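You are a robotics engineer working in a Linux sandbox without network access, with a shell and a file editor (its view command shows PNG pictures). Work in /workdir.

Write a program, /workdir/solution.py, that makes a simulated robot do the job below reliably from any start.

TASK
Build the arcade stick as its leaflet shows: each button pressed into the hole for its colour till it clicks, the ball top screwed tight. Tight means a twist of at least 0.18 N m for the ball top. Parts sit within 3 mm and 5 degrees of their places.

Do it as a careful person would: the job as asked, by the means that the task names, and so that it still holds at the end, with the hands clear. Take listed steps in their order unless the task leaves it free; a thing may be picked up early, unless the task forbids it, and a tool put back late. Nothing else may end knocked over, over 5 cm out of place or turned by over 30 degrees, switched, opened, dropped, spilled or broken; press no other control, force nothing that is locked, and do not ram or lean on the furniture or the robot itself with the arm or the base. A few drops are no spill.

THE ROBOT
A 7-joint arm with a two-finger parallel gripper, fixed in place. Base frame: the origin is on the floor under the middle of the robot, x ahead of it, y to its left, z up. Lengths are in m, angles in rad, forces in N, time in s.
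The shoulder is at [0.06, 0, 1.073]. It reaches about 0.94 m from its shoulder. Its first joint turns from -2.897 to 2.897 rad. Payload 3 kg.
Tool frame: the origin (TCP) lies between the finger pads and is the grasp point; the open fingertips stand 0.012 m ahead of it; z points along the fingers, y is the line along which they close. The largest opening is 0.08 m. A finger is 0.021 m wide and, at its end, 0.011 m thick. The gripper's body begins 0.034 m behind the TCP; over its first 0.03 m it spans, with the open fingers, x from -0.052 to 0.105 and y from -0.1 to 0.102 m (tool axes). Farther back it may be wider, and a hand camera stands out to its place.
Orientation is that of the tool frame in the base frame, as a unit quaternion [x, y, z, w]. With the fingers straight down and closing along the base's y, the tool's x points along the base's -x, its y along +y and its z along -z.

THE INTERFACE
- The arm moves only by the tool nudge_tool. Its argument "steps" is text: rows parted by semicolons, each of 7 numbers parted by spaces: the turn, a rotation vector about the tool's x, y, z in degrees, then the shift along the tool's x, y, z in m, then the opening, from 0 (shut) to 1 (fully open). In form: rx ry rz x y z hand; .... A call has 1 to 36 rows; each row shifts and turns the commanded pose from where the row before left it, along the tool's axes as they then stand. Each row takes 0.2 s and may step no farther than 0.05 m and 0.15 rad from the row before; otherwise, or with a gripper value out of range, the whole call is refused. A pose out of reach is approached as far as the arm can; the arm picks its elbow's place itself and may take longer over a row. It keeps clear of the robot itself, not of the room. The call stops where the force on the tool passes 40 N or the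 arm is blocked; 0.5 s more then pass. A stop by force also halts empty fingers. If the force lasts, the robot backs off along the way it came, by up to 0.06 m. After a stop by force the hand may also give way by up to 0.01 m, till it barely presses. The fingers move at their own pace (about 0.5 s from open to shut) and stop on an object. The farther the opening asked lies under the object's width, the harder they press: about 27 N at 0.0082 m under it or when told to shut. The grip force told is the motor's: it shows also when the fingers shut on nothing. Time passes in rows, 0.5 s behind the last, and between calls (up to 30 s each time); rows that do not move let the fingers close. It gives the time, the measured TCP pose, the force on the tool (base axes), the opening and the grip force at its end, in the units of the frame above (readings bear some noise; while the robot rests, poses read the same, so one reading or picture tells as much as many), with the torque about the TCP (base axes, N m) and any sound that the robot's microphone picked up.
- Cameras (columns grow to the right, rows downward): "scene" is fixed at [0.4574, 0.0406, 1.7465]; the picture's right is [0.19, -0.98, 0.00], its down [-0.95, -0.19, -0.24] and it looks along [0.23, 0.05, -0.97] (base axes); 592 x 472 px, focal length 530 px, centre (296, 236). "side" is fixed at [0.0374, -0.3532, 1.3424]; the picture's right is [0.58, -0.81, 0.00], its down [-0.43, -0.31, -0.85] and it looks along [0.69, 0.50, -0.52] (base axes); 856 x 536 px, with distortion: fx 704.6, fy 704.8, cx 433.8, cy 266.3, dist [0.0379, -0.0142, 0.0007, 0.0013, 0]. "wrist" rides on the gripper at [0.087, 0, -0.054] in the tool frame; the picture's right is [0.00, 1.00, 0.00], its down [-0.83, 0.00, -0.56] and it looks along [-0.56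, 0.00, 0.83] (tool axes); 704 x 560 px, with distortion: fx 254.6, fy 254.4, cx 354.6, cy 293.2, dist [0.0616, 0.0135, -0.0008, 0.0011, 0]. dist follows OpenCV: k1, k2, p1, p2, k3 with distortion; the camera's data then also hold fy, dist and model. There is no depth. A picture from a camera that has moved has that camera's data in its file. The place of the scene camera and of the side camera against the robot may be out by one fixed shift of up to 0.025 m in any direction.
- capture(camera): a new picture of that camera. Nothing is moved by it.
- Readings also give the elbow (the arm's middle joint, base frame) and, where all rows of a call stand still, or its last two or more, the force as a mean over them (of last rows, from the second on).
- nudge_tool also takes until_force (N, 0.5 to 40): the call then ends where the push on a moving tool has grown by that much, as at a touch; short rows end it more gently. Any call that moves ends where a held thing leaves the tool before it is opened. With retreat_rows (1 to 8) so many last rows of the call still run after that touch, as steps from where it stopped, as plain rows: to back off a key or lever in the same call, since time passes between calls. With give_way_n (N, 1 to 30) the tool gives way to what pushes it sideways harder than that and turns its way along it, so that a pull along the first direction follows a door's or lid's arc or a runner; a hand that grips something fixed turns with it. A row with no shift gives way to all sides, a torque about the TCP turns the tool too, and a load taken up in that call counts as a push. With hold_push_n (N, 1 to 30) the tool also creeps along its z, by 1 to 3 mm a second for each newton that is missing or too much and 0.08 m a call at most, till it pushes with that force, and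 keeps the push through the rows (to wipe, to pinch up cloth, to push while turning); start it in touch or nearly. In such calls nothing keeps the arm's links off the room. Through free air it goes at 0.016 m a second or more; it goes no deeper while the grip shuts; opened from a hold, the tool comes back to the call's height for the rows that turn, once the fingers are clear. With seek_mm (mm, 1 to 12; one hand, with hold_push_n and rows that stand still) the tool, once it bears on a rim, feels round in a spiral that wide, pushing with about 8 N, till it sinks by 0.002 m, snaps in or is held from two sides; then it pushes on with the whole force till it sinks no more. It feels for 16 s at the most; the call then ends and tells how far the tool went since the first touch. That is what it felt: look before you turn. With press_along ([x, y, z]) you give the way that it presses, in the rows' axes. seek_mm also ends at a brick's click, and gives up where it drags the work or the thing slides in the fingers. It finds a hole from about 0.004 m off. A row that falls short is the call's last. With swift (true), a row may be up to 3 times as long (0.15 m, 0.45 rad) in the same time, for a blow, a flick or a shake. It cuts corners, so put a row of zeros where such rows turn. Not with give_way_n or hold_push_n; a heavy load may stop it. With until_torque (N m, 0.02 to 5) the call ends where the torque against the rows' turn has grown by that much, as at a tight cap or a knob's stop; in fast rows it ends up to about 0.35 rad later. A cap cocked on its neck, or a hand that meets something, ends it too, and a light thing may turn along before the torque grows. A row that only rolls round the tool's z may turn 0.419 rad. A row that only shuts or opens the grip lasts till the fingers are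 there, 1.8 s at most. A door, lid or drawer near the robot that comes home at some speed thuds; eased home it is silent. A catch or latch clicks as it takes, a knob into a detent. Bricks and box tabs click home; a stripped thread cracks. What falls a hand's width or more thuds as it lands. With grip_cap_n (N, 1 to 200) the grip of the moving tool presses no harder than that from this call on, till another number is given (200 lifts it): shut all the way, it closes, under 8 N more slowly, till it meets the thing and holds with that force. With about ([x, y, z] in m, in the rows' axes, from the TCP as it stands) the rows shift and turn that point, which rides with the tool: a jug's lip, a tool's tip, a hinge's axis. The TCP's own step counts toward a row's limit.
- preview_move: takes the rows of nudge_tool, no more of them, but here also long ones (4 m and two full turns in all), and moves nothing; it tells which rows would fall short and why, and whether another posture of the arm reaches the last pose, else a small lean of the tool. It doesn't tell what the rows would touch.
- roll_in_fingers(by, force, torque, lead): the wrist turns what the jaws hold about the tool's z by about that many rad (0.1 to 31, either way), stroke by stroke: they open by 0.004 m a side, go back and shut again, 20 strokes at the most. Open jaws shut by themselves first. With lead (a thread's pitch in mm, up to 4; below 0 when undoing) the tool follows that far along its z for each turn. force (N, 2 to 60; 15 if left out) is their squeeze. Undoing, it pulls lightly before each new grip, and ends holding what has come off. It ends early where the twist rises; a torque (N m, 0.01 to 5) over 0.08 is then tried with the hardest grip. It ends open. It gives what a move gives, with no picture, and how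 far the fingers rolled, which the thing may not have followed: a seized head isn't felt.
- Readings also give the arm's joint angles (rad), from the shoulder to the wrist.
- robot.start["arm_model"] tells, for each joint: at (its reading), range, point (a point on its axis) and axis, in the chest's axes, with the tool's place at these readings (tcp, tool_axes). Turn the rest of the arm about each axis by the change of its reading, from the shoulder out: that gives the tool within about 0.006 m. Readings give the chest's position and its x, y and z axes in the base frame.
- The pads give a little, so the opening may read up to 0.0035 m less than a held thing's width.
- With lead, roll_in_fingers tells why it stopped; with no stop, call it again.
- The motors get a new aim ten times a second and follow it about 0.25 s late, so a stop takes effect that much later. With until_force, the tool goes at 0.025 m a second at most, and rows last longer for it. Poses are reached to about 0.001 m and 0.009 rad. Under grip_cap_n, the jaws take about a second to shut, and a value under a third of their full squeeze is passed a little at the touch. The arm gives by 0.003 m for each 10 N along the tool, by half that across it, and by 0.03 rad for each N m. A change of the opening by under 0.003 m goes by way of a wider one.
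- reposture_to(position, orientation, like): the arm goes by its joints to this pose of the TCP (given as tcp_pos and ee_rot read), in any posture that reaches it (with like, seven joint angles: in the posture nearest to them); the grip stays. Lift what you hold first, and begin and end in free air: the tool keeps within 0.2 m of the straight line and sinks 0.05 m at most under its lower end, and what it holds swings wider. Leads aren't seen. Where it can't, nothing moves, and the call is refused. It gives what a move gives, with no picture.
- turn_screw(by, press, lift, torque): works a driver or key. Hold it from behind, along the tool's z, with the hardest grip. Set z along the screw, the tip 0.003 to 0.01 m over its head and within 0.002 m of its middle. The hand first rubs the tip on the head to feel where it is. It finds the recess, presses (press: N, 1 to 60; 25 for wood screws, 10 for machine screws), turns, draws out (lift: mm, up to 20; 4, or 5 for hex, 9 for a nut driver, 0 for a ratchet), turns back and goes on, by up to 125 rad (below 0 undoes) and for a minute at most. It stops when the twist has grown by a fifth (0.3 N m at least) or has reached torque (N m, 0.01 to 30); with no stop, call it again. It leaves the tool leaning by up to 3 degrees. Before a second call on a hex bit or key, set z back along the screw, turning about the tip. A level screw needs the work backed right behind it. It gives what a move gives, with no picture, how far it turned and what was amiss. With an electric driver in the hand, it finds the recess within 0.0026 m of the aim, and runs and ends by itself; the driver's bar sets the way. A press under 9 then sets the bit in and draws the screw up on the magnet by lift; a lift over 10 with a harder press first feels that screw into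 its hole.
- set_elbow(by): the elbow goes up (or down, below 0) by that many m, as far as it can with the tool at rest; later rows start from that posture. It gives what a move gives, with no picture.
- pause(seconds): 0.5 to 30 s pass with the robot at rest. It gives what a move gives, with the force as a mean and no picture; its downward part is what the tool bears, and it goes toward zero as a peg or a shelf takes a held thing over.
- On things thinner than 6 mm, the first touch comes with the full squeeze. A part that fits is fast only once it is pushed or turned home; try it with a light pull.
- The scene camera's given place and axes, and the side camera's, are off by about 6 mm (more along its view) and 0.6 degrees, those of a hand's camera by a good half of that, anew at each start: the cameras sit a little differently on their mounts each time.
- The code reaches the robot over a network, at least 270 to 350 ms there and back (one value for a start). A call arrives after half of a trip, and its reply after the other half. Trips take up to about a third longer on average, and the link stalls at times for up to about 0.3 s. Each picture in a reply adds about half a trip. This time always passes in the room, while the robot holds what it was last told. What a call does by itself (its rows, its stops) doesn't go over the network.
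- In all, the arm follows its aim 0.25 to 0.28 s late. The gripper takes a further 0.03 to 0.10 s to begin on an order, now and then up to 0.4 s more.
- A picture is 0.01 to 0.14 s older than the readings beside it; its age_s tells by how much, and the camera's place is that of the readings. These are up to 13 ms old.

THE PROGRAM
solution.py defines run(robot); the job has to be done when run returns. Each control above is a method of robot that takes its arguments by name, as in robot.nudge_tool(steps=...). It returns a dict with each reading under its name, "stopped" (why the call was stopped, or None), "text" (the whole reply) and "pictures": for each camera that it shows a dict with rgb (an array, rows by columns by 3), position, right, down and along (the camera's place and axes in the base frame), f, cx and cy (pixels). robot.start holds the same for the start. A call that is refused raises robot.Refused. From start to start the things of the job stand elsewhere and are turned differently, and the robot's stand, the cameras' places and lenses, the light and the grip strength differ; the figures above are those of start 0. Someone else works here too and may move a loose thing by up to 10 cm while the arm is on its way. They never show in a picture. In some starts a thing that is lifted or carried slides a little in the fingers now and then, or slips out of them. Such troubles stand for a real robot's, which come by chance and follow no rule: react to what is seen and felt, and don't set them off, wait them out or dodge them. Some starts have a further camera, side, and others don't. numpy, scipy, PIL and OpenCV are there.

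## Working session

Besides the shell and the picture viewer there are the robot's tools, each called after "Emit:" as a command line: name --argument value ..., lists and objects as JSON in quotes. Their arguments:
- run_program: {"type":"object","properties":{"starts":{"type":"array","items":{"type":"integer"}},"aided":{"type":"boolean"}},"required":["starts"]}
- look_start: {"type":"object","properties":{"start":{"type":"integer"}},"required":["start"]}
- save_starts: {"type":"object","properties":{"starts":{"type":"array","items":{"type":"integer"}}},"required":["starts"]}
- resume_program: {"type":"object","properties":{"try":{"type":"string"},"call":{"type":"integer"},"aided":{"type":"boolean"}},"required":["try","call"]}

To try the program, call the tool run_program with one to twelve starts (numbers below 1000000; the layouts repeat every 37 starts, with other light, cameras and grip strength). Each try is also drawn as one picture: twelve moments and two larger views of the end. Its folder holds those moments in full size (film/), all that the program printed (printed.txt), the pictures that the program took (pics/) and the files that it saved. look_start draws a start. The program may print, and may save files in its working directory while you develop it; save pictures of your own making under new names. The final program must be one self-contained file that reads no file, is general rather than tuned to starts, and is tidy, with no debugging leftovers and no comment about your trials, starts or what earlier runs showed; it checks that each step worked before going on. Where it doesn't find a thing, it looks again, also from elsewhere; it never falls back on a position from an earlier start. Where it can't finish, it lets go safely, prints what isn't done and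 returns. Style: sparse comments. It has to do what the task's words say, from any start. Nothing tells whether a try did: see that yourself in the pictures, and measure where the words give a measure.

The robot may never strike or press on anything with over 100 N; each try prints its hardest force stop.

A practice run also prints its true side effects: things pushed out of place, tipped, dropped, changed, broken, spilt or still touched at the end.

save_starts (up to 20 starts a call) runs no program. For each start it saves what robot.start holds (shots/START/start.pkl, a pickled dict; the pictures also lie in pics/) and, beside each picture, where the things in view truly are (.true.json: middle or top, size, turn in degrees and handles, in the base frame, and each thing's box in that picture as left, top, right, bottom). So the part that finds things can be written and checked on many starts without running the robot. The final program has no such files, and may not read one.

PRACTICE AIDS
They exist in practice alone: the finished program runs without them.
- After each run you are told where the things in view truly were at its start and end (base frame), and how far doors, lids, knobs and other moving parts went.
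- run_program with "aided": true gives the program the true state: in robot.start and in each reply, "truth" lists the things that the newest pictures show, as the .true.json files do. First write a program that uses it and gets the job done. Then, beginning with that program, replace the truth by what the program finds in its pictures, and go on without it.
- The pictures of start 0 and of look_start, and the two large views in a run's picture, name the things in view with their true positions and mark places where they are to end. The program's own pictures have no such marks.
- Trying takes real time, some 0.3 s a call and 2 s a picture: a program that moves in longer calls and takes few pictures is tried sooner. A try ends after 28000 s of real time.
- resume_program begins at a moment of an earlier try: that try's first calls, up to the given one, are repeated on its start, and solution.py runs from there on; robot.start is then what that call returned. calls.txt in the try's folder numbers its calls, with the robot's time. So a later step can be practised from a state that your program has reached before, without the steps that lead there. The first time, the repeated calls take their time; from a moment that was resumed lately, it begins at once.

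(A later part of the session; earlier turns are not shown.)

```bash
cd /workdir; sed -n 1,400p src/c_job.py
```

```text
class Failed(Exception):
    """The job cannot be finished."""


class Setback(Exception):
    """A step went wrong and is to be begun again."""


class Blocked(Setback):
    """There seems to be no free way."""


class Misfit(Setback):
    """A button sits askew in its hole."""


TIGHT = 0.26
CRUISE = 0.14
ROOM_GAPS, DESK_GAP = slice(4), 4  # columns of Scene.gaps
UPRIGHT_REACH = 0.54  # where the upper arm stands upright
WRIST_RADIUS = 0.056
SLOW = 2 * MM  # a row's step where something might be touched
YAWS = np.radians(np.arange(0, 360, 7.5))
PITCHES = np.radians(np.arange(-35, 55, 5))


def upright_pitch(axis):
    """The pitch at which an axis, given in the tool's frame, is most nearly upright."""
    return np.arctan2(axis[..., 0], 0.2 * axis[..., 1] ** 2 - axis[..., 2])


class Builder:
    def __init__(self, robot):
        self.robot, self.arm, self.scene = robot, Arm(robot), Scene()
        self.held = None  # a Part in the tool's frame
        self.held_width, self.heap, self.false_starts = 0.0, None, 0
        self.failed_grasps = []

    # Looking and moving

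    def carried(self):
        if self.held is None:
            return None
        return Part(self.held.kind, self.arm.position + self.arm.axes @ self.held.centre, self.arm.axes @ self.held.axis)

    def look(self):
        return self.scene.prepare(self.arm.capture())

    def observe(self):
        view = self.look()
        view.case_seen = self.scene.update(view, self.carried())
        return view

    def polar(self, bearing, radius, height, spin=0.0, pitch=0.0):
        place = at_height(self.arm.shoulder + radius * about_z(bearing)[:, 0], self.scene.desk + height)
        return poses_of(place, bearing + spin, pitch)

    def hub(self):
        return self.polar(self.arm.bearing(self.scene.case), 0.42, 0.2)

    def gaps(self, poses, gap, but=None):
        return np.concatenate([self.scene.gaps(some[:, None, :3] + hand_points(gap) @ tool_axes(some).transpose(0, 2, 1), but)
                               for some in np.array_split(poses, len(poses) // 200 + 1)])

    def routes(self, goals, by_hub):
        """Waypoints to each goal: up, across (turning at the hub if asked) and down."""
        here, cruise = np.tile(self.arm.pose, (len(goals), 1)), self.scene.desk + CRUISE
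        up, over = (at_height(poses, np.maximum(poses[:, 2], cruise)) for poses in (here, goals))
        if not by_hub:
            there = self.is_over(goals)
            up[there], over[there] = here[there], at_height(goals[there], here[0, 2])
            return np.stack([here, up, over, goals], 1)
        hub = self.hub()
        turns = [poses_of(hub[:3], poses[:, 3] - self.arm.bearing(poses) + hub[3], *poses.T[4:]) for poses in (here, goals)]
        return np.stack([here, up, *turns, over, goals], 1)

    def plan(self, goals, costs, gap, but=None, wanted=8 * MM, margin_cut=0.0):
        """The cheapest goal that the arm can get to without touching anything: its index and its route."""
        goals = self.arm.unwound(goals)
        gaps = self.gaps(goals, gap, but)
        gaps[:, ROOM_GAPS] += margin_cut
        costs = costs + (np.clip(1 - gaps / wanted, 0, 1) ** 2).sum(1)
        costs = costs + 0.08 * np.abs(goals[:, 3] - self.arm.bearing(goals) + self.arm.joints[6])
        order, least, best = [i for i in np.argsort(costs) if gaps[i].min() > 0], np.inf, None
        while order and least > costs[order[0]] + 0.4:
            batch, order, options = order[:60], order[60:], []
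            for by_hub in (False, True):
                routes = self.routes(goals[batch], by_hub)
                counts = (3, 8, 16, 8, 4) if by_hub else (3, 24, 4)
                paths = np.concatenate([np.linspace(routes[:, k], routes[:, k + 1], n + 1, axis=1)[:, 1:]
                                        for k, n in enumerate(counts)], 1)
                able, balls, bend = self.arm.foresee(paths, counts[0])
                room = np.min(self.scene.room_gaps(balls)[::3], (0, 3)) - WRIST_RADIUS
                room[:, -1] = self.scene.gaps(balls[:, -1]).min(1) + 5 * MM - WRIST_RADIUS
                able &= room.min(1) > min(8 * MM, room[:, 0].max())
                strain = 0.15 * by_hub + np.clip(1 - room[:, -1] / 0.03, 0, 1) ** 2 + 2 * np.clip(1 - bend / 0.5, 0, 1) ** 2
                options += [(costs[batch[k]] + strain[k], batch[k], routes[k], paths[k, 2:-3]) for k in np.flatnonzero(able)]
            for cost, index, route, path in sorted(options, key=lambda option: option[0]):
                if cost < least:
                    across = self.gaps(path, max(gap, self.arm.width)).min(1)
                    if across.min() > min(across[0], across[-1], 6 * MM) - MM:
                        least, best = cost, (index, route)
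        if best is None:
            raise Blocked("no free way")
        return best

    def move(self, *waypoints, **options):
        """Moves through free air."""
        stopped = self.arm.move(*waypoints, **options)
        self.check_hold()
        if stopped:
            raise Setback(stopped)

    def feel(self, goal, step=SLOW, force=4.0):
        """Goes sideways, then slowly up or down to a pose, and tells whether something was touched on the way."""
        slope = np.cross(tool_axes(goal)[:, 1], -about_z(goal[3])[:, 0])  # a rolled hand comes in aslant
        start = goal + np.pad(slope / slope[2], (0, 3)) * (self.arm.position[2] - goal[2])
        stopped = self.arm.move(start, goal, step=step, until_force=force)
        self.check_hold()
        return bool(stopped)

    def check_hold(self):
        if self.held and self.arm.width < 0.5 * self.held_width:
            self.scene.lose(self.held.kind)
            self.held = None
            raise Setback("the part slipped out of the fingers")

    def travel(self, goals, costs=0.0):
        _, route = self.plan(np.atleast_2d(goals), costs, self.arm.width, wanted=30 * MM)
        self.move(*route[1:])

    def is_over(self, goals):
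        change = goals - self.arm.pose
        return (np.linalg.norm(change[..., :2], axis=-1) < 10 * MM) & (np.abs(wrap(change[..., 3:])).max(-1) < 0.04)

    def yaws(self):
        """The yaws to choose from, and a bonus for keeping the present one."""
        across = self.scene.walls[0][0]
        yaws = np.append(YAWS + np.arctan2(across[1], across[0]), self.arm.pose[3])
        bonus = np.append(np.zeros(len(YAWS)), -0.3)
        if self.held and self.held.kind == "ball":
            spin = wrap(yaws - self.arm.bearing(to_world(self.scene.case, SHAFT)) - 2.6)
            return yaws[np.abs(spin) < 0.7], bonus[np.abs(spin) < 0.7]
        return yaws, bonus

    def rise(self):
        self.arm.move(at_height(self.arm.pose, max(self.arm.position[2], self.scene.desk + CRUISE)), step=0.015)

    def regroup(self, twist=0.0):
        """Takes the hand into the open and sets the elbow anew."""
        perch = self.polar(self.arm.bearing(self.scene.case), UPRIGHT_REACH, 0.3)
        try:
            self.travel(perch)
        except Setback:
            self.rise()
            self.arm.move(self.routes(perch[None], True)[0, 2], perch)
        self.arm.set_twist(twist)

    # Surveying

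    def find_case(self):
        scene, camera = self.scene, self.robot.start["pictures"]["scene"]
        middle = self.arm.bearing(camera["position"] + camera["along"] * (scene.desk - camera["position"][2])
                                  / camera["along"][2])
        for turn in np.radians([0, -30, 30, -65, 65]):
            self.swing_to(middle + turn)
            view = self.look()
            scene.take_white(view)
            case, share, _ = scene.search_case(scene.prepare(view), view.hand, (0, 1, 2, 3))
            if share > 0.6:
                scene.case, scene.desk = case, case[2] - CASE_HEIGHT
                return
        raise Failed("the case is nowhere to be seen")

    def swing_to(self, bearing):
        """Goes round the robot to a place high over the desk."""
        arm, here = self.arm, self.arm.pose
        start = arm.bearing(here)
        ends = [start, distance(here, arm.shoulder), here[2] - self.scene.desk, here[3] - start, here[4]], [bearing, 0.36, 0.44, 0, 0]
        way = [self.polar(*place) for place in np.linspace(*ends, 7)[1:]]
        if arm.move(*way):
            arm.reposture(way[-1], arm.joints[2])
        if arm.is_twisted():
            arm.move(self.polar(bearing, UPRIGHT_REACH, 0.4))
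            arm.set_twist(0.0)
            arm.move(way[-1])

    def calibrate(self):
        """Looks at the panel with the hand turned and pitched, which shows how the camera really sits."""
        scene, views, traced = self.scene, [], []
        shots = [(0, 0, 0.30), (0, 0, 0.20), (0, 30, 0.19), (90, 0, 0.17), (170, 0, 0.17), (170, -25, 0.19), (90, 15, 0.2)]
        for spin, pitch, height in shots * 4:
            radius = max(distance(scene.case, self.arm.shoulder), 0.41)
            pose = self.polar(self.arm.bearing(scene.case), radius, height, *np.radians([spin, pitch]))
            pose[:2] -= 0.02 * tool_axes(pose)[:2, 0]
            self.arm.move(pose)
            view = self.look()
            case, share, edges = scene.search_case(view, view.hand, (0, 1, 2, 3))
            if share < 0.6:
                continue
            if distance(case, scene.case) > 0.02 or abs(wrap(case[3] - scene.case[3])) > 0.04:
                views, traced = [], []
            scene.case = case
            scene.take_white(view)
            views, traced = views[1 - len(shots):] + [view], traced[1 - len(shots):] + [edges]
            if len(views) == len(shots) and scene.calibrate(views, traced):
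                return
        raise Failed("the camera could not be calibrated on the case")

    def survey(self):
        """Maps the desk from high up, then looks it over from nearer."""
        scene, views = self.scene, []
        bearing = self.arm.bearing(scene.case)
        self.arm.move(at_height(self.arm.pose, scene.desk + 0.3))
        for turn in np.radians([-25, 0, 25]):
            self.swing_to(bearing + turn)
            views.append(self.look())
        self.arm.move(at_height(poses_of(scene.case[:3], bearing), scene.desk + 0.32))
        views.append(self.look())
        for view in views:
            scene.locate_case(view)
            scene.locate_stand(view)
            scene.gather(view)
        if not scene.map_desk(self.arm.shoulder):
            raise Failed("the desk could not be made out")
        for view in views:
            scene.update(view)
        self.heap = np.median([part.centre for part in scene.loose if part.kind in COLOURS] or [scene.case[:3]], 0)
        for _ in self.tour(0.15, 0.0, 0.33, over_case=False):
            pass

    def tour(self, spread, spin, extent, over_case=True):
        """Looks over the desk round the parts, and yields after each picture."""
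        scene = self.scene
        points = scene.grid.points[::4, ::4].reshape(-1, 3)
        reach, away = (np.linalg.norm(points[:, :2] - place[:2], axis=1) for place in (self.arm.shoulder, self.heap))
        covered = np.min([scene.grid.read(image, points) for image in (scene.to_mat, scene.to_sheet, -scene.off_desk)], 0)
        beside_case = box_distance(to_local(scene.case, points), CASE_HALF) > 0
        unseen = points[(covered > 0.015) & (reach < 0.9) & (away < extent) & (beside_case | over_case)]
        while len(unseen):
            near = np.linalg.norm(unseen[:, None] - unseen, axis=2) < spread
            best = np.argmax(near.sum(1) / (0.2 + np.linalg.norm(unseen - self.heap, axis=1)))
            target, unseen = unseen[near[best]].mean(0), unseen[~near[best]]
            view = near[best].sum() > 15 and self.view_from_above(target, spread + 0.07, spin)
            if view:
                self.remap([view])
                yield view

    def remap(self, views):
        for view in filter(None, views):
            self.scene.gather(view)
        self.scene.map_desk(self.arm.shoulder)

    def find(self, kind):
        """The loose parts of a kind that have been seen from two sides, the nearest first."""
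        tours = chain(self.tour(0.13, 0.0, 0.45), self.tour(0.12, np.pi, 0.45), self.tour(0.15, np.pi / 2, 0.8))
        tried = []
        while True:
            def tries(part):
                return sum(distance(part.centre, place) < 0.06 for place in tried)

            parts = [part for part in self.scene.loose if part.kind == kind and (part.confirmed or tries(part) < 3)]
            parts = [part for part in parts if part.panel] or sorted(parts, key=lambda part: -part.match)
            parts = sorted(parts[:self.scene.count_loose(kind)], key=lambda part: distance(part.centre, self.arm.position))
            if any(part.confirmed for part in parts):
                return [part for part in parts if part.confirmed]
            if parts:
                self.view_from_above(parts[0].centre, 0.2, tries(parts[0]) * np.pi / 2)
                tried.append(parts[0].centre)
            elif next(tours, None) is None:
                raise Failed(f"no {kind} part can be found")

    def view_from_above(self, target, height, spin, pitched=True):
        offsets = np.r_[[[0, 0]], 0.06 * circle(6), 0.12 * circle(8)]
        choices = lattice(np.arange(len(offsets)), np.radians([-60, 0, 60, 120, 180]), np.radians([0, 30]))
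        shift = offsets[choices[:, 0].astype(int)]
        goals = poses_of(np.c_[target[:2] + shift, np.full(len(shift), self.scene.desk + height)],
                         self.arm.bearing(target) + choices[:, 1], choices[:, 2])
        try:
            self.travel(goals, 10 * np.linalg.norm(shift, axis=1) + 0.4 * np.abs(choices[:, 1] - spin)
                        + np.abs(choices[:, 2] - pitched * spin / 6))
        except Setback:
            return None
        return self.observe()

    def look_at_case(self):
        for height in (0.24, 0.36):
            view = self.view_from_above(self.scene.case[:3], height, 0.0)
            if view and view.case_seen:
                return view
        return None

    # Picking and placing

    def grasps(self, part, skew, gap, off_middle, rolls):
        """Tool poses that grip a part, their costs, and the part's axis as each takes it. A lying part that is
        taken askew turns in the fingers, till they hold it by its sides or by its ends."""
        shape, (yaws, bonus) = part.shape, self.yaws()
        if part.kind == "ball":
            part = replace(part, axis=self.scene.ball_axis)
        axes = np.tile(part.axis, (len(yaws), 1))
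        if not part.stands:
            squares = np.arctan2(part.axis[1], part.axis[0]) + np.array([0, np.pi])
            skews = np.array([skew, skew, -skew, -skew])
            turned = Rotation.from_rotvec(np.outer(wrap(4 * skews) / 4, UP)).apply(part.axis)
            any_way = slice(None if part.kind == "ball" or part.axis[2] < -0.9 else 0)
            yaws, bonus = np.r_[np.tile(squares, 2) + skews, yaws[any_way]], np.r_[np.zeros(4), bonus[any_way]]
            axes = np.r_[turned, axes[any_way]]
        ends = [1, -1] if part.kind == "sleeve" and not part.stands else [1]
        which, pitch, roll, end, rise = lattice(np.arange(len(yaws)), PITCHES, rolls, ends, [0, 8 * MM][:1 + bool(part.panel)]).T
        which = which.astype(int)
        poses, axes = poses_of(part.centre, yaws[which], pitch, roll), end[:, None] * axes[which]
        costs = bonus[which] - 0.3 * self.is_over(poses) + 3 * np.abs(roll) + 200 * rise
        for failed in self.failed_grasps:
            costs += 2 * (distance(failed, part.centre) < 0.03) * (np.abs(wrap(poses - failed)[:, 3:]).max(1) < 0.4)
        if part.stands:
            poses[:, 2] += shape.grip_height - shape.height / 2 - 0.015 * np.abs(roll)
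        elif part.kind != "ball" and not skew:
            poses[:, :3] += axes * 6.5 * MM
        fingertips = np.abs(tool_axes(poses)[:, 2]) @ [10.5 * MM, gap / 2 + 11 * MM, 12 * MM]
        poses[:, 2] = np.maximum(poses[:, 2], self.scene.floor_under(part.centre) + fingertips + 2.5 * MM) + rise
        if part.stands and not part.panel:
            waist = part.centre + (shape.grip_height - 7 * MM - shape.height / 2) * UP
            ahead = np.c_[np.cos(poses[:, 3]), np.sin(poses[:, 3]), 0 * pitch]
            poses[:, :3] += off_middle * np.sign(pitch.round(3))[:, None] * ahead
            poses[:, :3] += ((poses[:, 2] - waist[2]) * np.tan(roll))[:, None] * np.cross(UP, ahead)
            beyond = ((waist - poses[:, :3]) * tool_axes(poses)[..., 2]).sum(1) + shape.radius * np.abs(np.sin(roll))
            costs += 400 * (roll != 0) * np.maximum(beyond - 9 * MM, 0)  # the upper finger has to get past the rim
        if part.stands or skew:
            return poses, costs + 1.2 * np.abs(pitch) + 1.5 * (part.kind in ("ball", "washer")) * (np.abs(pitch) > 0.03), axes
        held = np.einsum("ni,nij->nj", axes, tool_axes(poses))
        righted = poses_of(part.centre, yaws[which], np.clip(upright_pitch(held), PITCHES[1], PITCHES[-2]))
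        lean = np.arccos(np.clip((tool_axes(righted)[:, 2] * held).sum(1), -1, 1))
        return poses, costs + 0.3 * np.abs(pitch) + 3 * lean + 3 * (lean > 0.3), axes

    def plan_grasp(self, parts):
        """The first of the parts that can be got at, its axis as it is taken, the opening and the route.
        In a tight corner the part is taken off its middle, and the hand may roll."""
        leeways = [(11 * MM, 0, 0, [0]), (7 * MM, 0, 0, [0]), (7 * MM, 3 * MM, 5 * MM, [0]),
                   (8 * MM, 3 * MM, 0, np.radians([-20, -15, -8, 8, 15, 20]))]
        for skew, (slack, cut, off_middle, rolls), part in product(np.radians([0, 90, 15, 75, 30, 60]), leeways, parts):
            if skew and (part.stands or part.kind == "ball") or any(rolls) and (part.kind == "washer" or not part.stands):
                continue
            off_middle *= part.kind != "washer"
            gap = 2 * part.shape.radius * np.cos(skew) + part.shape.height * np.sin(skew) + slack + 4 * MM * bool(part.panel)
            goals, costs, axes = self.grasps(part, skew, gap, off_middle, rolls)
            try:
                index, route = self.plan(goals, costs, gap, part, margin_cut=cut)
            except Setback:
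                continue
            return part, axes[index], gap, route
        return None

    def work_for_grasp(self, kind):
        """Where there is no grasp: looks again, tries other postures, and at last makes room."""
        scene = self.scene
        self.remap([self.view_from_above(self.find(kind)[0].centre, 0.2, 0.0)])
        for twist in (-0.7, 0.7, 0.0):
            if self.plan_grasp(self.find(kind)):
                return
            self.regroup(twist)
        parts = self.find(kind)
        if self.plan_grasp(parts):
            return
        loose, scene.loose = scene.loose, parts[:1]
        crowded, scene.loose = self.plan_grasp(parts[:1]), loose
        near = sorted(loose, key=lambda other: distance(other.centre, parts[0].centre))[:4 if crowded else 1]
        if not any(self.drag(part) for part in near if part.confirmed):
            raise Blocked("the part is out of reach")

    def drag(self, part):
        """Draws a part towards more room with the shut fingertips on its top. Tells whether there was a way to."""
        arm, (yaws, _) = self.arm, self.yaws()
        yaw, pitch = lattice(yaws, PITCHES).T
        goals = poses_of(at_height(part.centre, part.points[:, 2].max() + 3 * MM), yaw, pitch)
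        lowest_edge = np.c_[-np.clip(pitch / 0.35, -1, 1) * 10.5 * MM, 0 * pitch, 0 * pitch + 12 * MM]
        goals[:, :3] -= np.einsum("nij,nj->ni", tool_axes(goals), lowest_edge)
        try:
            _, route = self.plan(goals, 4 * np.abs(pitch), 0.0, part, margin_cut=2 * MM)
        except Setback:
            return False
        shifts = np.pad(np.r_[0.03 * circle(16), 0.05 * circle(16)], ((0, 0), (0, 4)))
        ways = np.linspace(0, 1, 6)[:, None, None] * shifts
        room, costs = self.room_at((at_height(part.centre, self.scene.desk) + ways[..., :3]).reshape(-1, 3), part)
        room = room.reshape(6, -1)
        hand = self.gaps((route[-1] + ways).reshape(-1, 6), 0.0, part).reshape(6, len(shifts), -1).min((0, 2))
        free = (hand > -2 * MM) & (room.min(0) > np.minimum(room[0] - MM, part.shape.radius + 8 * MM))
        if part.kind == "washer" or not free.any():
            return False
        shift = shifts[np.argmin(costs[-len(shifts):] + 100 * ~free)]
        arm.gap = 0.0
        self.move(*route[1:-1])
        self.observe()
        if any(other.kind == part.kind and distance(other.centre, part.centre) < 5 * MM for other in self.scene.loose):
            if not self.feel(raised(route[-1], 3 * MM)) and self.feel(raised(route[-1], -7 * MM), 0.5 * MM, 1.5):
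                arm.move(arm.pose + shift, step=1.5 * MM, hold_push_n=3, press_along=(-UP @ arm.axes).tolist())
            self.rise()
            self.scene.lose(part.kind)
```

```bash
cd /workdir; sed -n 400,769p src/c_job.py
```

```text
            self.scene.lose(part.kind)
            self.observe()
        return True

    def close_in(self, kind):
        """Brings the open fingers round a part, looking again at each stage."""
        arm, scene, stage, case_checked, efforts = self.arm, self.scene, 0, False, 0
        for _ in range(16):
            grasp = self.plan_grasp(self.find(kind))
            if grasp is None:
                if efforts == 4:
                    raise Blocked("the part is out of reach")
                self.work_for_grasp(kind)
                stage, efforts = 0, efforts + 1
                continue
            part, axis, arm.gap, route = grasp
            goal = route[-1]
            if scene.case_in_doubt and stage and not case_checked:
                stage, case_checked = 0, self.look_at_case()
                continue
            if not self.is_over(goal) or stage == 0:
                self.move(*route[1:-1])
                stage = 1
            elif stage == 1 or distance(arm.position, goal) > 4 * MM:
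                stage = 2
                if self.feel(raised(goal, 0.03)):
                    self.give_up_grasp("something is in the way")
            elif self.feel(goal, 1.5 * MM) and arm.position[2] > goal[2] + 4 * MM:
                self.give_up_grasp("the fingers met something")
            else:
                return part, axis
            self.observe()
        raise Setback("the part does not stay in place")

    def give_up_grasp(self, reason):
        self.failed_grasps.append(self.arm.pose)
        raise Setback(reason)

    def pick(self, kind):
        """Lifts a part, and tells whether it is held upright and by its middle."""
        arm, scene = self.arm, self.scene
        if arm.is_twisted():
            self.regroup()
        part, axis = self.close_in(kind)
        if part.panel or part.centre[2] < scene.floor_under(part.centre) + 3 * MM:
            self.feel(at_height(arm.pose, part.centre[2]), 0.4 * MM, 2.0)
        gap, part.blur = arm.gap, 4 * MM
        arm.grip(0.0)
        awkward = part.panel or abs(arm.pose[5]) > 0.08 or (part.stands and distance(part.centre, arm.position) > 4 * MM)
        if part.stands and kind != "ball":
            axis = unit(axis - (axis @ arm.axes[:, 1]) * arm.axes[:, 1])
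        narrower = np.ptp(part.shape.at(0, axis) @ arm.axes[:, 1]) - 1.2 * MM - arm.width
        by_body = kind in BUTTONS and kind in scene.may_lie and 2.8 * MM < narrower < 5 * MM and not part.panel
        if by_body and part.stands:  # it stands on its head, and is to be taken from the side
            part.axis, part.blur = -UP, 0.0
            arm.grip(gap)
            return False
        if arm.width < 9 * MM if part.panel else abs(narrower) > 2.2 * MM and not by_body:
            arm.grip(gap)
            scene.lose(kind)
            self.give_up_grasp("the fingers missed the part")
        scene.loose.remove(part)
        self.held = Part(kind, (part.centre - arm.position) @ arm.axes * [1, 0, 1], axis @ arm.axes)
        self.held_width = arm.width
        if part.panel and self.feel(raised(arm.pose, 0.02), MM, 6.0):
            self.let_go(gap)
            raise Setback("the part is wedged")
        self.move(at_height(arm.pose, scene.desk + CRUISE))
        return axis[2] > 0.95 and not awkward

    def pick_upright(self, kind, straight=False):
        """Picks a part up; one that lies is first stood up, and one that needs it is taken again from straight above."""
        for _ in range(8):
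            stood = self.pick(kind)
            if stood and (not straight or abs(upright_pitch(self.held.axis)) < 0.03):
                return
            if self.held:
                self.set_down()
            if kind == "ball" and self.scene.ball_axis[2] < 1:
                self.inspect_ball()
        raise Setback("the part cannot be stood up")

    def let_go(self, gap):
        self.held = None
        self.arm.grip(gap)

    def holding_at(self, centres, yaws, pitch):
        """Tool poses that bring the held part's centre to these places."""
        poses = poses_of(centres, yaws, pitch)
        poses[:, :3] -= tool_axes(poses) @ self.held.centre
        return poses

    def room_at(self, spots, but=None):
        """The room round places on the desk, and how awkward each is for the hand."""
        scene = self.scene
        reach = np.linalg.norm(spots[:, :2] - self.arm.shoulder[:2], axis=1)
        room = np.delete(scene.gaps(spots[:, None], but), DESK_GAP, 1)
        room = np.c_[room, -scene.grid.read(scene.off_desk, spots)]
        return room.min(1), 80 * (np.clip(0.13 - room, 0, 1) ** 2).sum(1) + 6 * np.clip(np.abs(reach - 0.48) - 0.1, 0, 1)

    def free_spots(self):
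        """Some places on the desk with room all round, and their costs."""
        spots = self.scene.grid.points[::4, ::4].reshape(-1, 3)
        room, costs = self.room_at(spots)
        costs += 0.2 * np.linalg.norm(spots[:, :2] - self.arm.position[:2], axis=1) + 10 * (room < 0.03)
        best = []
        for i in np.argsort(costs):
            if len(best) < 8 and all(distance(spots[i], spots[other]) > 0.045 for other in best):
                best.append(i)
        return spots[best], costs[best]

    def set_down(self):
        """Puts the held part on a free piece of desk, as upright as the hand allows."""
        arm, scene, part = self.arm, self.scene, self.held
        gap, wanted = self.held_width + 8 * MM, upright_pitch(part.axis)
        topples = part.kind != "ball" and not PITCHES[0] - 0.25 < wanted < PITCHES[-1] + 0.25
        if topples:  # it is laid down at another place, pointing at the robot, where the hand can lean far
            wanted -= np.copysign(np.pi / 2, wanted)
        origin = arm.position
        pitches = np.append(PITCHES, np.clip(wanted, PITCHES[0], PITCHES[-1]))
        for stage in range(6):
            spots, costs = self.free_spots()
            spot, yaw, pitch = lattice(np.arange(len(spots)), np.append(YAWS[::2], arm.pose[3]), pitches).T
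            spot = spot.astype(int)
            goals = self.holding_at(spots[spot], yaw, pitch)
            goals[:, 2] -= ((part.points - part.centre) @ tool_axes(goals)[:, 2].T).min(0)
            costs = costs + topples * (np.linalg.norm(spots[:, :2] - origin[:2], axis=1) < 0.04)
            costs = costs[spot] + 3 * np.abs(pitch - wanted) + topples * np.abs(np.sin(yaw - arm.bearing(goals)))
            _, route = self.plan(goals, costs - 0.5 * self.is_over(goals), gap)
            if stage and self.is_over(route[-1]):
                break
            self.move(*route[1:-1])
            self.observe()
        if not self.feel(raised(route[-1], 6 * MM)):
            self.feel(raised(route[-1], -2 * MM), 0.6 * MM, 2.0)
        placed = self.carried()
        placed.axis = UP if placed.axis[2] > 0.9 else placed.axis
        if part.kind == "ball":
            scene.ball_axis, scene.ball_evidence, placed.axis = placed.axis, 0.3, UP
        placed.confirmed, placed.sight = placed.stands, UP
        scene.loose.append(placed)
        self.let_go(gap)
        self.move(raised(arm.pose, 0.03), step=0.01)
        self.observe()

    def inspect_ball(self):
        """Looks at the ball from low down, on one side after another, till its hole shows clearly."""
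        scene, pitches = self.scene, np.radians([-30, -25, -20, -10, 0])
        for yaw in np.arctan2(scene.ball_axis[1], scene.ball_axis[0]) + np.radians([0, 60, 120, 180, 240, 300]):
            if scene.ball_evidence > 0.4:
                break
            ball = self.find("ball")[0]
            goals = poses_of(ball.centre + 8 * MM * UP, yaw, pitches)
            try:
                _, route = self.plan(goals, 4 * pitches, 0.08, ball)
            except Setback:
                continue
            self.arm.gap = 0.08
            self.move(*route[1:-1])
            self.observe()
            if any(part.kind == "ball" and distance(part.centre, ball.centre) < 8 * MM for part in scene.loose):
                self.feel(route[-1])
                scene.follow_ball(self.look(), ball)

    def line_up(self, local, entry, heights):
        """Brings the held part over a place of the case, its underside just over the entry height. Gives the
        pose at which the underside would be level with the panel, and the least of the heights that is free."""
        arm, scene, stage = self.arm, self.scene, 0
        for _ in range(10):
            yaws, bonus = self.yaws()
            which, height = lattice(np.arange(len(yaws)), heights).T
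            which = which.astype(int)
            centres = to_world(scene.case, local) + (height[:, None] + self.held.shape.height / 2) * UP
            index, route = self.plan(self.holding_at(centres, yaws[which], upright_pitch(self.held.axis)),
                                     bonus[which] + 150 * (height - min(heights)), self.held_width + 6 * MM)
            level = raised(route[-1], -height[index])
            if not self.is_over(level) or stage == 0:
                self.move(*route[1:-1])
                stage = 1
            elif stage == 1 or distance(arm.position, level) > 3 * MM:
                if self.feel(raised(level, entry + 9 * MM)):
                    raise Setback("something is in the way")
                stage = 2
            else:
                return level, height[index]
            if not self.observe().case_seen:
                if stage == 1:
                    self.look_at_case()
                stage = 0
        raise Setback("the case cannot be made out")

    def seek(self):
        """Feels for the way in with the held part, and pushes it lightly down."""
        self.arm.nudge([[0] * 6] * 2, hold_push_n=3, seek_mm=5, press_along=(-UP @ self.arm.axes).tolist())
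        self.check_hold()

    def insert(self, local, entry, lip, heights):
        """Lowers the held part past the lip on which it could catch, and lets it go."""
        arm = self.arm
        for _ in range(3):
            level, lowest = self.line_up(local, entry, heights)
            if self.feel(raised(level, lowest), MM, 2.5):
                self.seek()
            if arm.position[2] - level[2] < max(lip - 3 * MM, lowest + 1.5 * MM):
                self.let_go(self.held_width + 6 * MM)
                self.move(raised(arm.pose, 0.02), step=0.01)
                return
            self.move(raised(level, entry + 9 * MM), step=0.005)
        raise Setback("the part does not go in")

    def press_home(self, hole):
        """Presses a button with the shut fingers till it clicks."""
        arm, scene = self.arm, self.scene
        top = to_world(scene.case, HOLES[hole]) + (SHAPES["teal"].height - BUTTON_DEPTH + 12 * MM) * UP
        yaws, bonus = self.yaws()
        _, route = self.plan(poses_of(top + 4 * MM * UP, yaws), bonus, 0.0)
        goal, arm.gap = raised(route[-1], -4 * MM), 0.0
        self.move(*route[1:-1], raised(goal, 0.02))
        for force in (4, 10, 18, 26):
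            touched = "snap" in arm.heard or self.feel(raised(goal, -0.01), MM, force)
            proud = arm.position[2] - goal[2]
            if "snap" in arm.heard or not touched or proud > 7 * MM:
                break
            self.move(raised(arm.pose, 5 * MM))
        self.move(raised(goal, 0.03))
        if "snap" not in arm.heard and abs(proud) > 1.5 * MM:  # flush under the hardest press, it had clicked before
            raise Misfit("the button does not click")

    def start_thread(self):
        """Sets the ball on the shaft and turns it till a light pull shows that the thread has taken."""
        arm = self.arm
        for _ in range(2):
            level, _ = self.line_up(SHAFT, SHAFT_HEIGHT, [SHAFT_HEIGHT - 10 * MM])
            if not self.feel(raised(level, SHAFT_HEIGHT - 9 * MM), 0.6 * MM, 2.0):
                raise Setback("the ball does not meet the shaft")
            touch = arm.position[2]
            self.seek()
            self.look()
            if arm.position[2] < max(touch, level[2] + SHAFT_HEIGHT) - 2.5 * MM:
                turns = np.linspace(0, -3.0, 16)[1:]
                arm.follow(self.holding_at(self.carried().centre, arm.pose[3] + turns, arm.pose[4]), hold_push_n=4)
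                self.check_hold()
                top = arm.position[2]
                if self.feel(raised(arm.pose, 5 * MM), 0.5 * MM, 3.0):
                    self.move(at_height(arm.pose, top))
                    return True
            self.move(raised(arm.pose, 0.015), step=0.005)
        return False

    def tighten(self):
        """Screws the ball down till the twist reaches TIGHT."""
        arm = self.arm
        if not self.held:
            yaws, bonus = self.yaws()
            centre = to_world(self.scene.case, STEPS[-1][1]) + 5 * MM * UP
            _, route = self.plan(poses_of(centre, yaws), bonus, 0.05)
            arm.gap = 0.05
            self.move(*route[1:-1])
            if self.feel(route[-1]):
                raise Setback("the fingers met something")
        self.held = None
        for _ in range(4):
            stopped = arm.read(self.robot.roll_in_fingers(by=20, force=20, torque=TIGHT, lead=1.0))
            if stopped:
                break
        arm.grip(0.05)
        self.move(raised(arm.pose, 0.06), step=0.01)
        if "torque asked for" not in (stopped or ""):
            raise Setback(stopped or "the ball does not get tight")

    def bring(self, step):
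        kind = STEPS[step][0]
        self.pick_upright(kind, straight=kind == "ball")
        self.arm.heard = ""
        if kind in BUTTONS:
            self.insert(HOLES[step], 0.0, 0.0, np.array([-11, -9, -7, -5, -3.5]) * MM)
        elif kind == "sleeve":
            self.insert(SHAFT, SHAFT_HEIGHT, 25 * MM, np.array([4]) * MM)
        elif kind == "washer":
            self.insert(SHAFT, SHAFT_HEIGHT, 28 * MM, np.array([8, 10, 12, 15, 18]) * MM)
        elif not self.start_thread():
            self.set_down()
            self.false_starts += 1
            self.scene.ball_evidence = 0.25 / self.false_starts  # a wrong guess, too, turns the hole into view
            self.inspect_ball()
            raise Setback("the thread does not take")

    def is_in_place(self, step):
        """Looks for a step's part on the case, if need be from several sides."""
        for spin in (0.0, np.pi / 2, np.pi):
            view = self.view_from_above(to_world(self.scene.case, STEPS[step][1]), 0.19, spin)
            if view and view.case_seen and self.scene.shows_in_place(view, step):
                return True
        return False

    def has_strayed(self, step, trouble):
        """Looks for a step's part on the case but off its place, and notes it to be picked."""
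        scene, (kind, local) = self.scene, STEPS[step]
        views = [self.view_from_above(scene.case[:3], 0.21, spin, False) for spin in np.radians([-60, 60, 180])]
        if isinstance(trouble, Blocked):
            self.remap(views)
        scene.loose = [part for part in scene.loose if not part.panel]
        stray = sum(map(bool, views)) > 1 and scene.find_stray(list(filter(None, views)), kind)
        place = to_world(scene.case, local)
        if isinstance(trouble, Misfit):
            stray = stray or Part(kind, place + 12 * MM * UP, blur=0.0, sight=UP, confirmed=True, panel=scene.case[2])
        elif not stray or np.linalg.norm(stray.centre - place) < (14 * MM if kind == "ball" else 6 * MM):
            return False
        scene.loose = [part for part in scene.loose if distance(part.centre, stray.centre) > 0.02] + [stray]
        scene.lose(kind)
        return True

    def fit(self, step):
        """Does one step of the leaflet. After a setback the part may be on the case already."""
        kind, reason = STEPS[step][0], None
        for _ in range(8):
            try:
                if reason:
                    self.recover()
                if not reason or self.has_strayed(step, reason) or not self.is_in_place(step):
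                    self.bring(step)
                if kind in BUTTONS:
                    return self.press_home(step)
                if kind == "ball":
                    self.tighten()
                if self.is_in_place(step):
                    return None
                raise Setback("the part is not seen in its place")
            except Setback as setback:
                reason = setback
        raise Failed(reason)

    def recover(self):
        self.rise()
        self.check_hold()
        self.observe()
        self.regroup()
        self.look_at_case()
        if self.held:
            self.set_down()

    def build(self):
        self.find_case()
        self.calibrate()
        self.survey()
        while self.scene.done < len(STEPS):
            self.fit(self.scene.done)
            self.scene.done += 1

    def withdraw(self):
        """Puts down what the hand holds and takes the hand clear."""
        self.rise()
        if self.held:
            try:
                self.set_down()
            except Setback:
                self.arm.move(at_height(self.arm.pose, self.scene.desk), step=MM, until_force=3)
                self.let_go(self.held_width + 8 * MM)
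            self.rise()


def run(robot):
    builder = Builder(robot)
    try:
        builder.build()
        print("The arcade stick is built.")
    except (Failed, Setback, robot.Refused) as trouble:
        print(f"Stopped: {trouble}.")
        print("Not done:", ", ".join(kind + " button" * (kind in BUTTONS) for kind, _ in STEPS[builder.scene.done:]))
        builder.withdraw()
```

```bash
cd /workdir; cat src/b_arm.py
```

```text
MAST = np.array([-0.165, 0.17])  # the scene camera's, on the robot's stand
STRAIGHT = 0.47  # the elbow's angle at full stretch


def poses_of(positions, yaw, pitch=0.0, roll=0.0):
    """Poses of the tool. A pitch above zero lifts the camera's side of the hand, a roll lifts one finger."""
    return np.stack(np.broadcast_arrays(*np.moveaxis(positions, -1, 0), yaw, pitch, roll), -1)


def tool_axes(poses):
    yaw, pitch, roll = poses[..., 3], poses[..., 4:5], poses[..., 5:]
    ahead = np.stack([np.cos(yaw), np.sin(yaw), np.zeros_like(yaw)], -1)
    up = np.cos(roll) * UP + np.sin(roll) * np.cross(UP, ahead)
    return np.stack([np.sin(pitch) * up - np.cos(pitch) * ahead, np.cross(up, ahead),
                     -np.cos(pitch) * up - np.sin(pitch) * ahead], -1)


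def raised(pose, by):
    return pose + by * np.eye(6)[2]


def at_height(poses, z):
    poses = np.array(poses, float)
    poses[..., 2] = z
    return poses


def hand_points(gap):
    """Surface points of the fingers, the palm, the camera on its stalk and the box opposite."""
    across = np.linspace(-102, 102, 19)
    x, y = lattice([-29, -19, -10, 0, 10, 19, 29], across).T
    palm = np.c_[x, y, -np.maximum(np.interp(np.abs(x), [10, 19, 29], [23, 26, 31]), np.interp(np.abs(y), [66, 102], [23, 37]))]
    pieces = [palm, lattice([-33], across, [-38, -53, -68, -84, -100]), lattice([33], across, [-38, -60, -100]),
              lattice([-53, -42], np.linspace(-24, 24, 5), [-47, -60, -72, -85]), lattice([45, 60], [0], [-60]),
              lattice([72, 83, 94, 105], np.linspace(-16, 16, 4), [-49, -78])]
    return np.concatenate([np.concatenate(pieces) * MM, *finger_points(gap)])


class Arm:
    """Moves the tool, and foresees how the joints will follow it."""

    def __init__(self, robot):
        self.robot, self.heard, self.mounts = robot, "", []
        start, model = robot.start, robot.start["arm_model"]
        chest, axes = np.array(start["chest position"]), np.array(start["chest axes"])
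        self.rest, self.limits = np.array(model["at"]), np.array(model["range"])
        self.pivots, self.pivot_axes = chest + model["point"] @ axes, unit(model["axis"] @ axes)
        self.rest_tool = chest + model["tcp"] @ axes, (model["tool_axes"] @ axes).T
        self.shoulder, self.limits[3, 0] = self.pivots[0], STRAIGHT
        self.read(start)
        self.gap = self.width

    def read(self, reply):
        self.position, self.axes = np.array(reply["tcp_pos"]), Rotation.from_quat(reply["ee_rot"]).as_matrix()
        self.joints, self.width = np.array(reply["joint angles"]), reply["grip_width"]
        self.force = np.array(reply["ft_force"])
        self.listen(reply)
        return reply["stopped"] or ("a pose is out of reach" if "out of reach" in reply["text"] else None)

    def listen(self, reply):
        self.heard += "".join(line for line in reply["text"].splitlines() if line.startswith("heard"))
        return reply

    def bearing(self, poses):
        return np.arctan2(poses[..., 1] - self.shoulder[1], poses[..., 0] - self.shoulder[0])

    def unwound(self, poses):
        """The poses with the yaws at which the wrist's last joint reaches them."""
        poses = np.array(poses, float)
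        middle = self.bearing(poses) - self.limits[6].mean()
        poses[..., 3] = middle + wrap(poses[..., 3] - middle)
        return poses

    @property
    def pose(self):
        yaw, middle = np.arctan2(-self.axes[0, 1], self.axes[1, 1]), self.bearing(self.position) - self.joints[6]
        pitch, roll = np.arctan2(self.axes[2, 0], -self.axes[2, 2]), -np.arcsin(self.axes[2, 1])
        return poses_of(self.position, middle + wrap(yaw - middle), pitch, roll)

    def capture(self):
        """A wrist picture. The camera's place is read more finely than the tool's, so it renews that too."""
        picture = self.listen(self.robot.capture(camera="wrist"))["pictures"]["wrist"]
        view = View(picture, self.position, self.axes, self.width)
        position, axes = view.given
        self.mounts.append(axes.T @ np.c_[self.axes, self.position - position])
        mount = np.mean(self.mounts, 0)
        self.axes = view.tool_axes = Rotation.from_matrix(axes @ mount[:, :3]).as_matrix()
        self.position = view.tool_position = position + axes @ mount[:, 3]
        return view

    def follow(self, poses, **options):
        """Takes one row to each pose; gives the reason if it was stopped."""
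        for first in range(0, len(poses), 34):
            position, axes, rows = self.position, self.axes, []
            for pose in poses[first:first + 34]:
                turned = tool_axes(pose)
                turn = Rotation.from_matrix(axes.T @ turned).as_rotvec(degrees=True)
                rows.append([*turn, *(pose[:3] - position) @ axes])
                position, axes = pose[:3], turned
            stopped = self.nudge(rows + [[0] * 6] * 2, **options)
            if stopped:
                return stopped
        return None

    def nudge(self, rows, **options):
        steps = ";".join(" ".join(f"{value:.6f}" for value in (*row, min(self.gap / 0.08, 1))) for row in rows)
        return self.read(self.robot.nudge_tool(steps=steps, **options))

    def move(self, *waypoints, step=0.03, **options):
        poses, last = [], self.pose
        for goal in waypoints:
            change = goal - last
            rows = max(np.linalg.norm(change[:3]) / step, Rotation.from_matrix(tool_axes(last).T @ tool_axes(last + change / 9)).magnitude() * 9 / 0.11)
            if rows > 0.02 or goal is waypoints[-1]:
                poses += list(np.linspace(last, goal, int(np.ceil(rows)) + 1 + (rows == 0))[1:])
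                last = goal
        return self.follow(poses, **options)

    def grip(self, gap):
        self.gap = gap
        self.nudge([[0] * 6] * 2)

    def chain(self, joints):
        """The pivots, their axes and the tool's place for each row of joint angles."""
        turn, shift, pivots, axes = np.tile(np.eye(3), (len(joints), 1, 1)), np.zeros((len(joints), 3)), [], []
        for pivot, axis, angles in zip(self.pivots, self.pivot_axes, (joints - self.rest).T):
            pivots.append(turn @ pivot + shift)
            axes.append(turn @ axis)
            turn = turn @ Rotation.from_rotvec(angles[:, None] * axis).as_matrix()
            shift = pivots[-1] - turn @ pivot
        return np.stack(pivots, 1), np.stack(axes, 1), turn @ self.rest_tool[0] + shift, turn @ self.rest_tool[1]

    def outline(self, pivots, axes, position, turn):
        """The centres of balls that hold the forearm and the wrist, and how far they are clear of the robot."""
        wrist, forearm, side = pivots[:, 4], axes[:, 4], axes[:, 5]
        balls = np.array([wrist + 0.1 * side, wrist + 0.08 * side - 0.09 * forearm, pivots[:, 3]]
                         + [wrist - back * forearm for back in (0, 0.18, 0.28)]
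                         + [position - back * turn[..., 2] for back in (0.135, 0.18, 0.225)])
        offsets = [balls[..., :2] - MAST] + [balls - self.shoulder - hub * axes[:, 1] for hub in (-0.07, 0.07)]
        return balls, np.min([np.linalg.norm(offset, axis=2) for offset in offsets], (0, 1)) - 0.125

    def foresee(self, paths, granted):
        """For each path of poses: whether the joints can follow it, the arm's outline on the way and the elbow's bend
        at its end. The first few poses are taken for granted."""
        joints, slacks, outlines = np.tile(self.joints, (len(paths), 1)), [], []
        model_error = self.chain(self.joints[None])[2] - self.position
        for poses in paths.transpose(1, 0, 2):
            for _ in range(3):
                pivots, axes, position, turn = self.chain(joints)
                error = np.c_[poses[:, :3] + model_error - position,
                              Rotation.from_matrix(tool_axes(poses) @ turn.transpose(0, 2, 1)).as_rotvec()]
                rates = np.concatenate([np.cross(axes, position[:, None] - pivots), axes], 2)
                pull = np.linalg.solve(rates.transpose(0, 2, 1) @ rates + 1e-5 * np.eye(6), error[..., None])
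                joints = joints + np.clip((rates @ pull)[..., 0], -0.5, 0.5)
                joints[:, 3] = np.maximum(joints[:, 3], STRAIGHT + 0.05)
            balls, clear = self.outline(pivots, axes, position, turn)
            slacks.append(np.c_[joints - self.limits[:, 0] - 0.06, self.limits[:, 1] - 0.06 - joints, clear,
                                3 * MM - np.abs(error)])
            outlines.append(balls)
        able = (np.min(slacks[granted:], 0) > np.minimum(slacks[granted - 1] - 2 * MM, 0)).all(1)
        return able, np.transpose(outlines, (2, 0, 1, 3)), joints[:, 3] - STRAIGHT

    def is_twisted(self):
        return abs(self.joints[2]) > 0.6

    def reposture(self, pose, twist):
        """Goes to a pose by the joints, with the upper arm twisted about itself as asked."""
        bearing = self.bearing(pose)
        like = [bearing - twist, self.joints[1], twist, self.joints[3], 0, 1.1, bearing - pose[3]]
        try:
            self.read(self.robot.reposture_to(position=pose[:3].tolist(), like=[float(angle) for angle in like],
                                              orientation=Rotation.from_matrix(tool_axes(pose)).as_quat().tolist()))
        except self.robot.Refused:
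            pass

    def set_twist(self, twist):
        """Raises the elbow first: an upright upper arm twists without swinging the rest about."""
        if self.is_twisted():
            self.read(self.robot.set_elbow(by=0.3))
        self.reposture(self.pose, twist)
```

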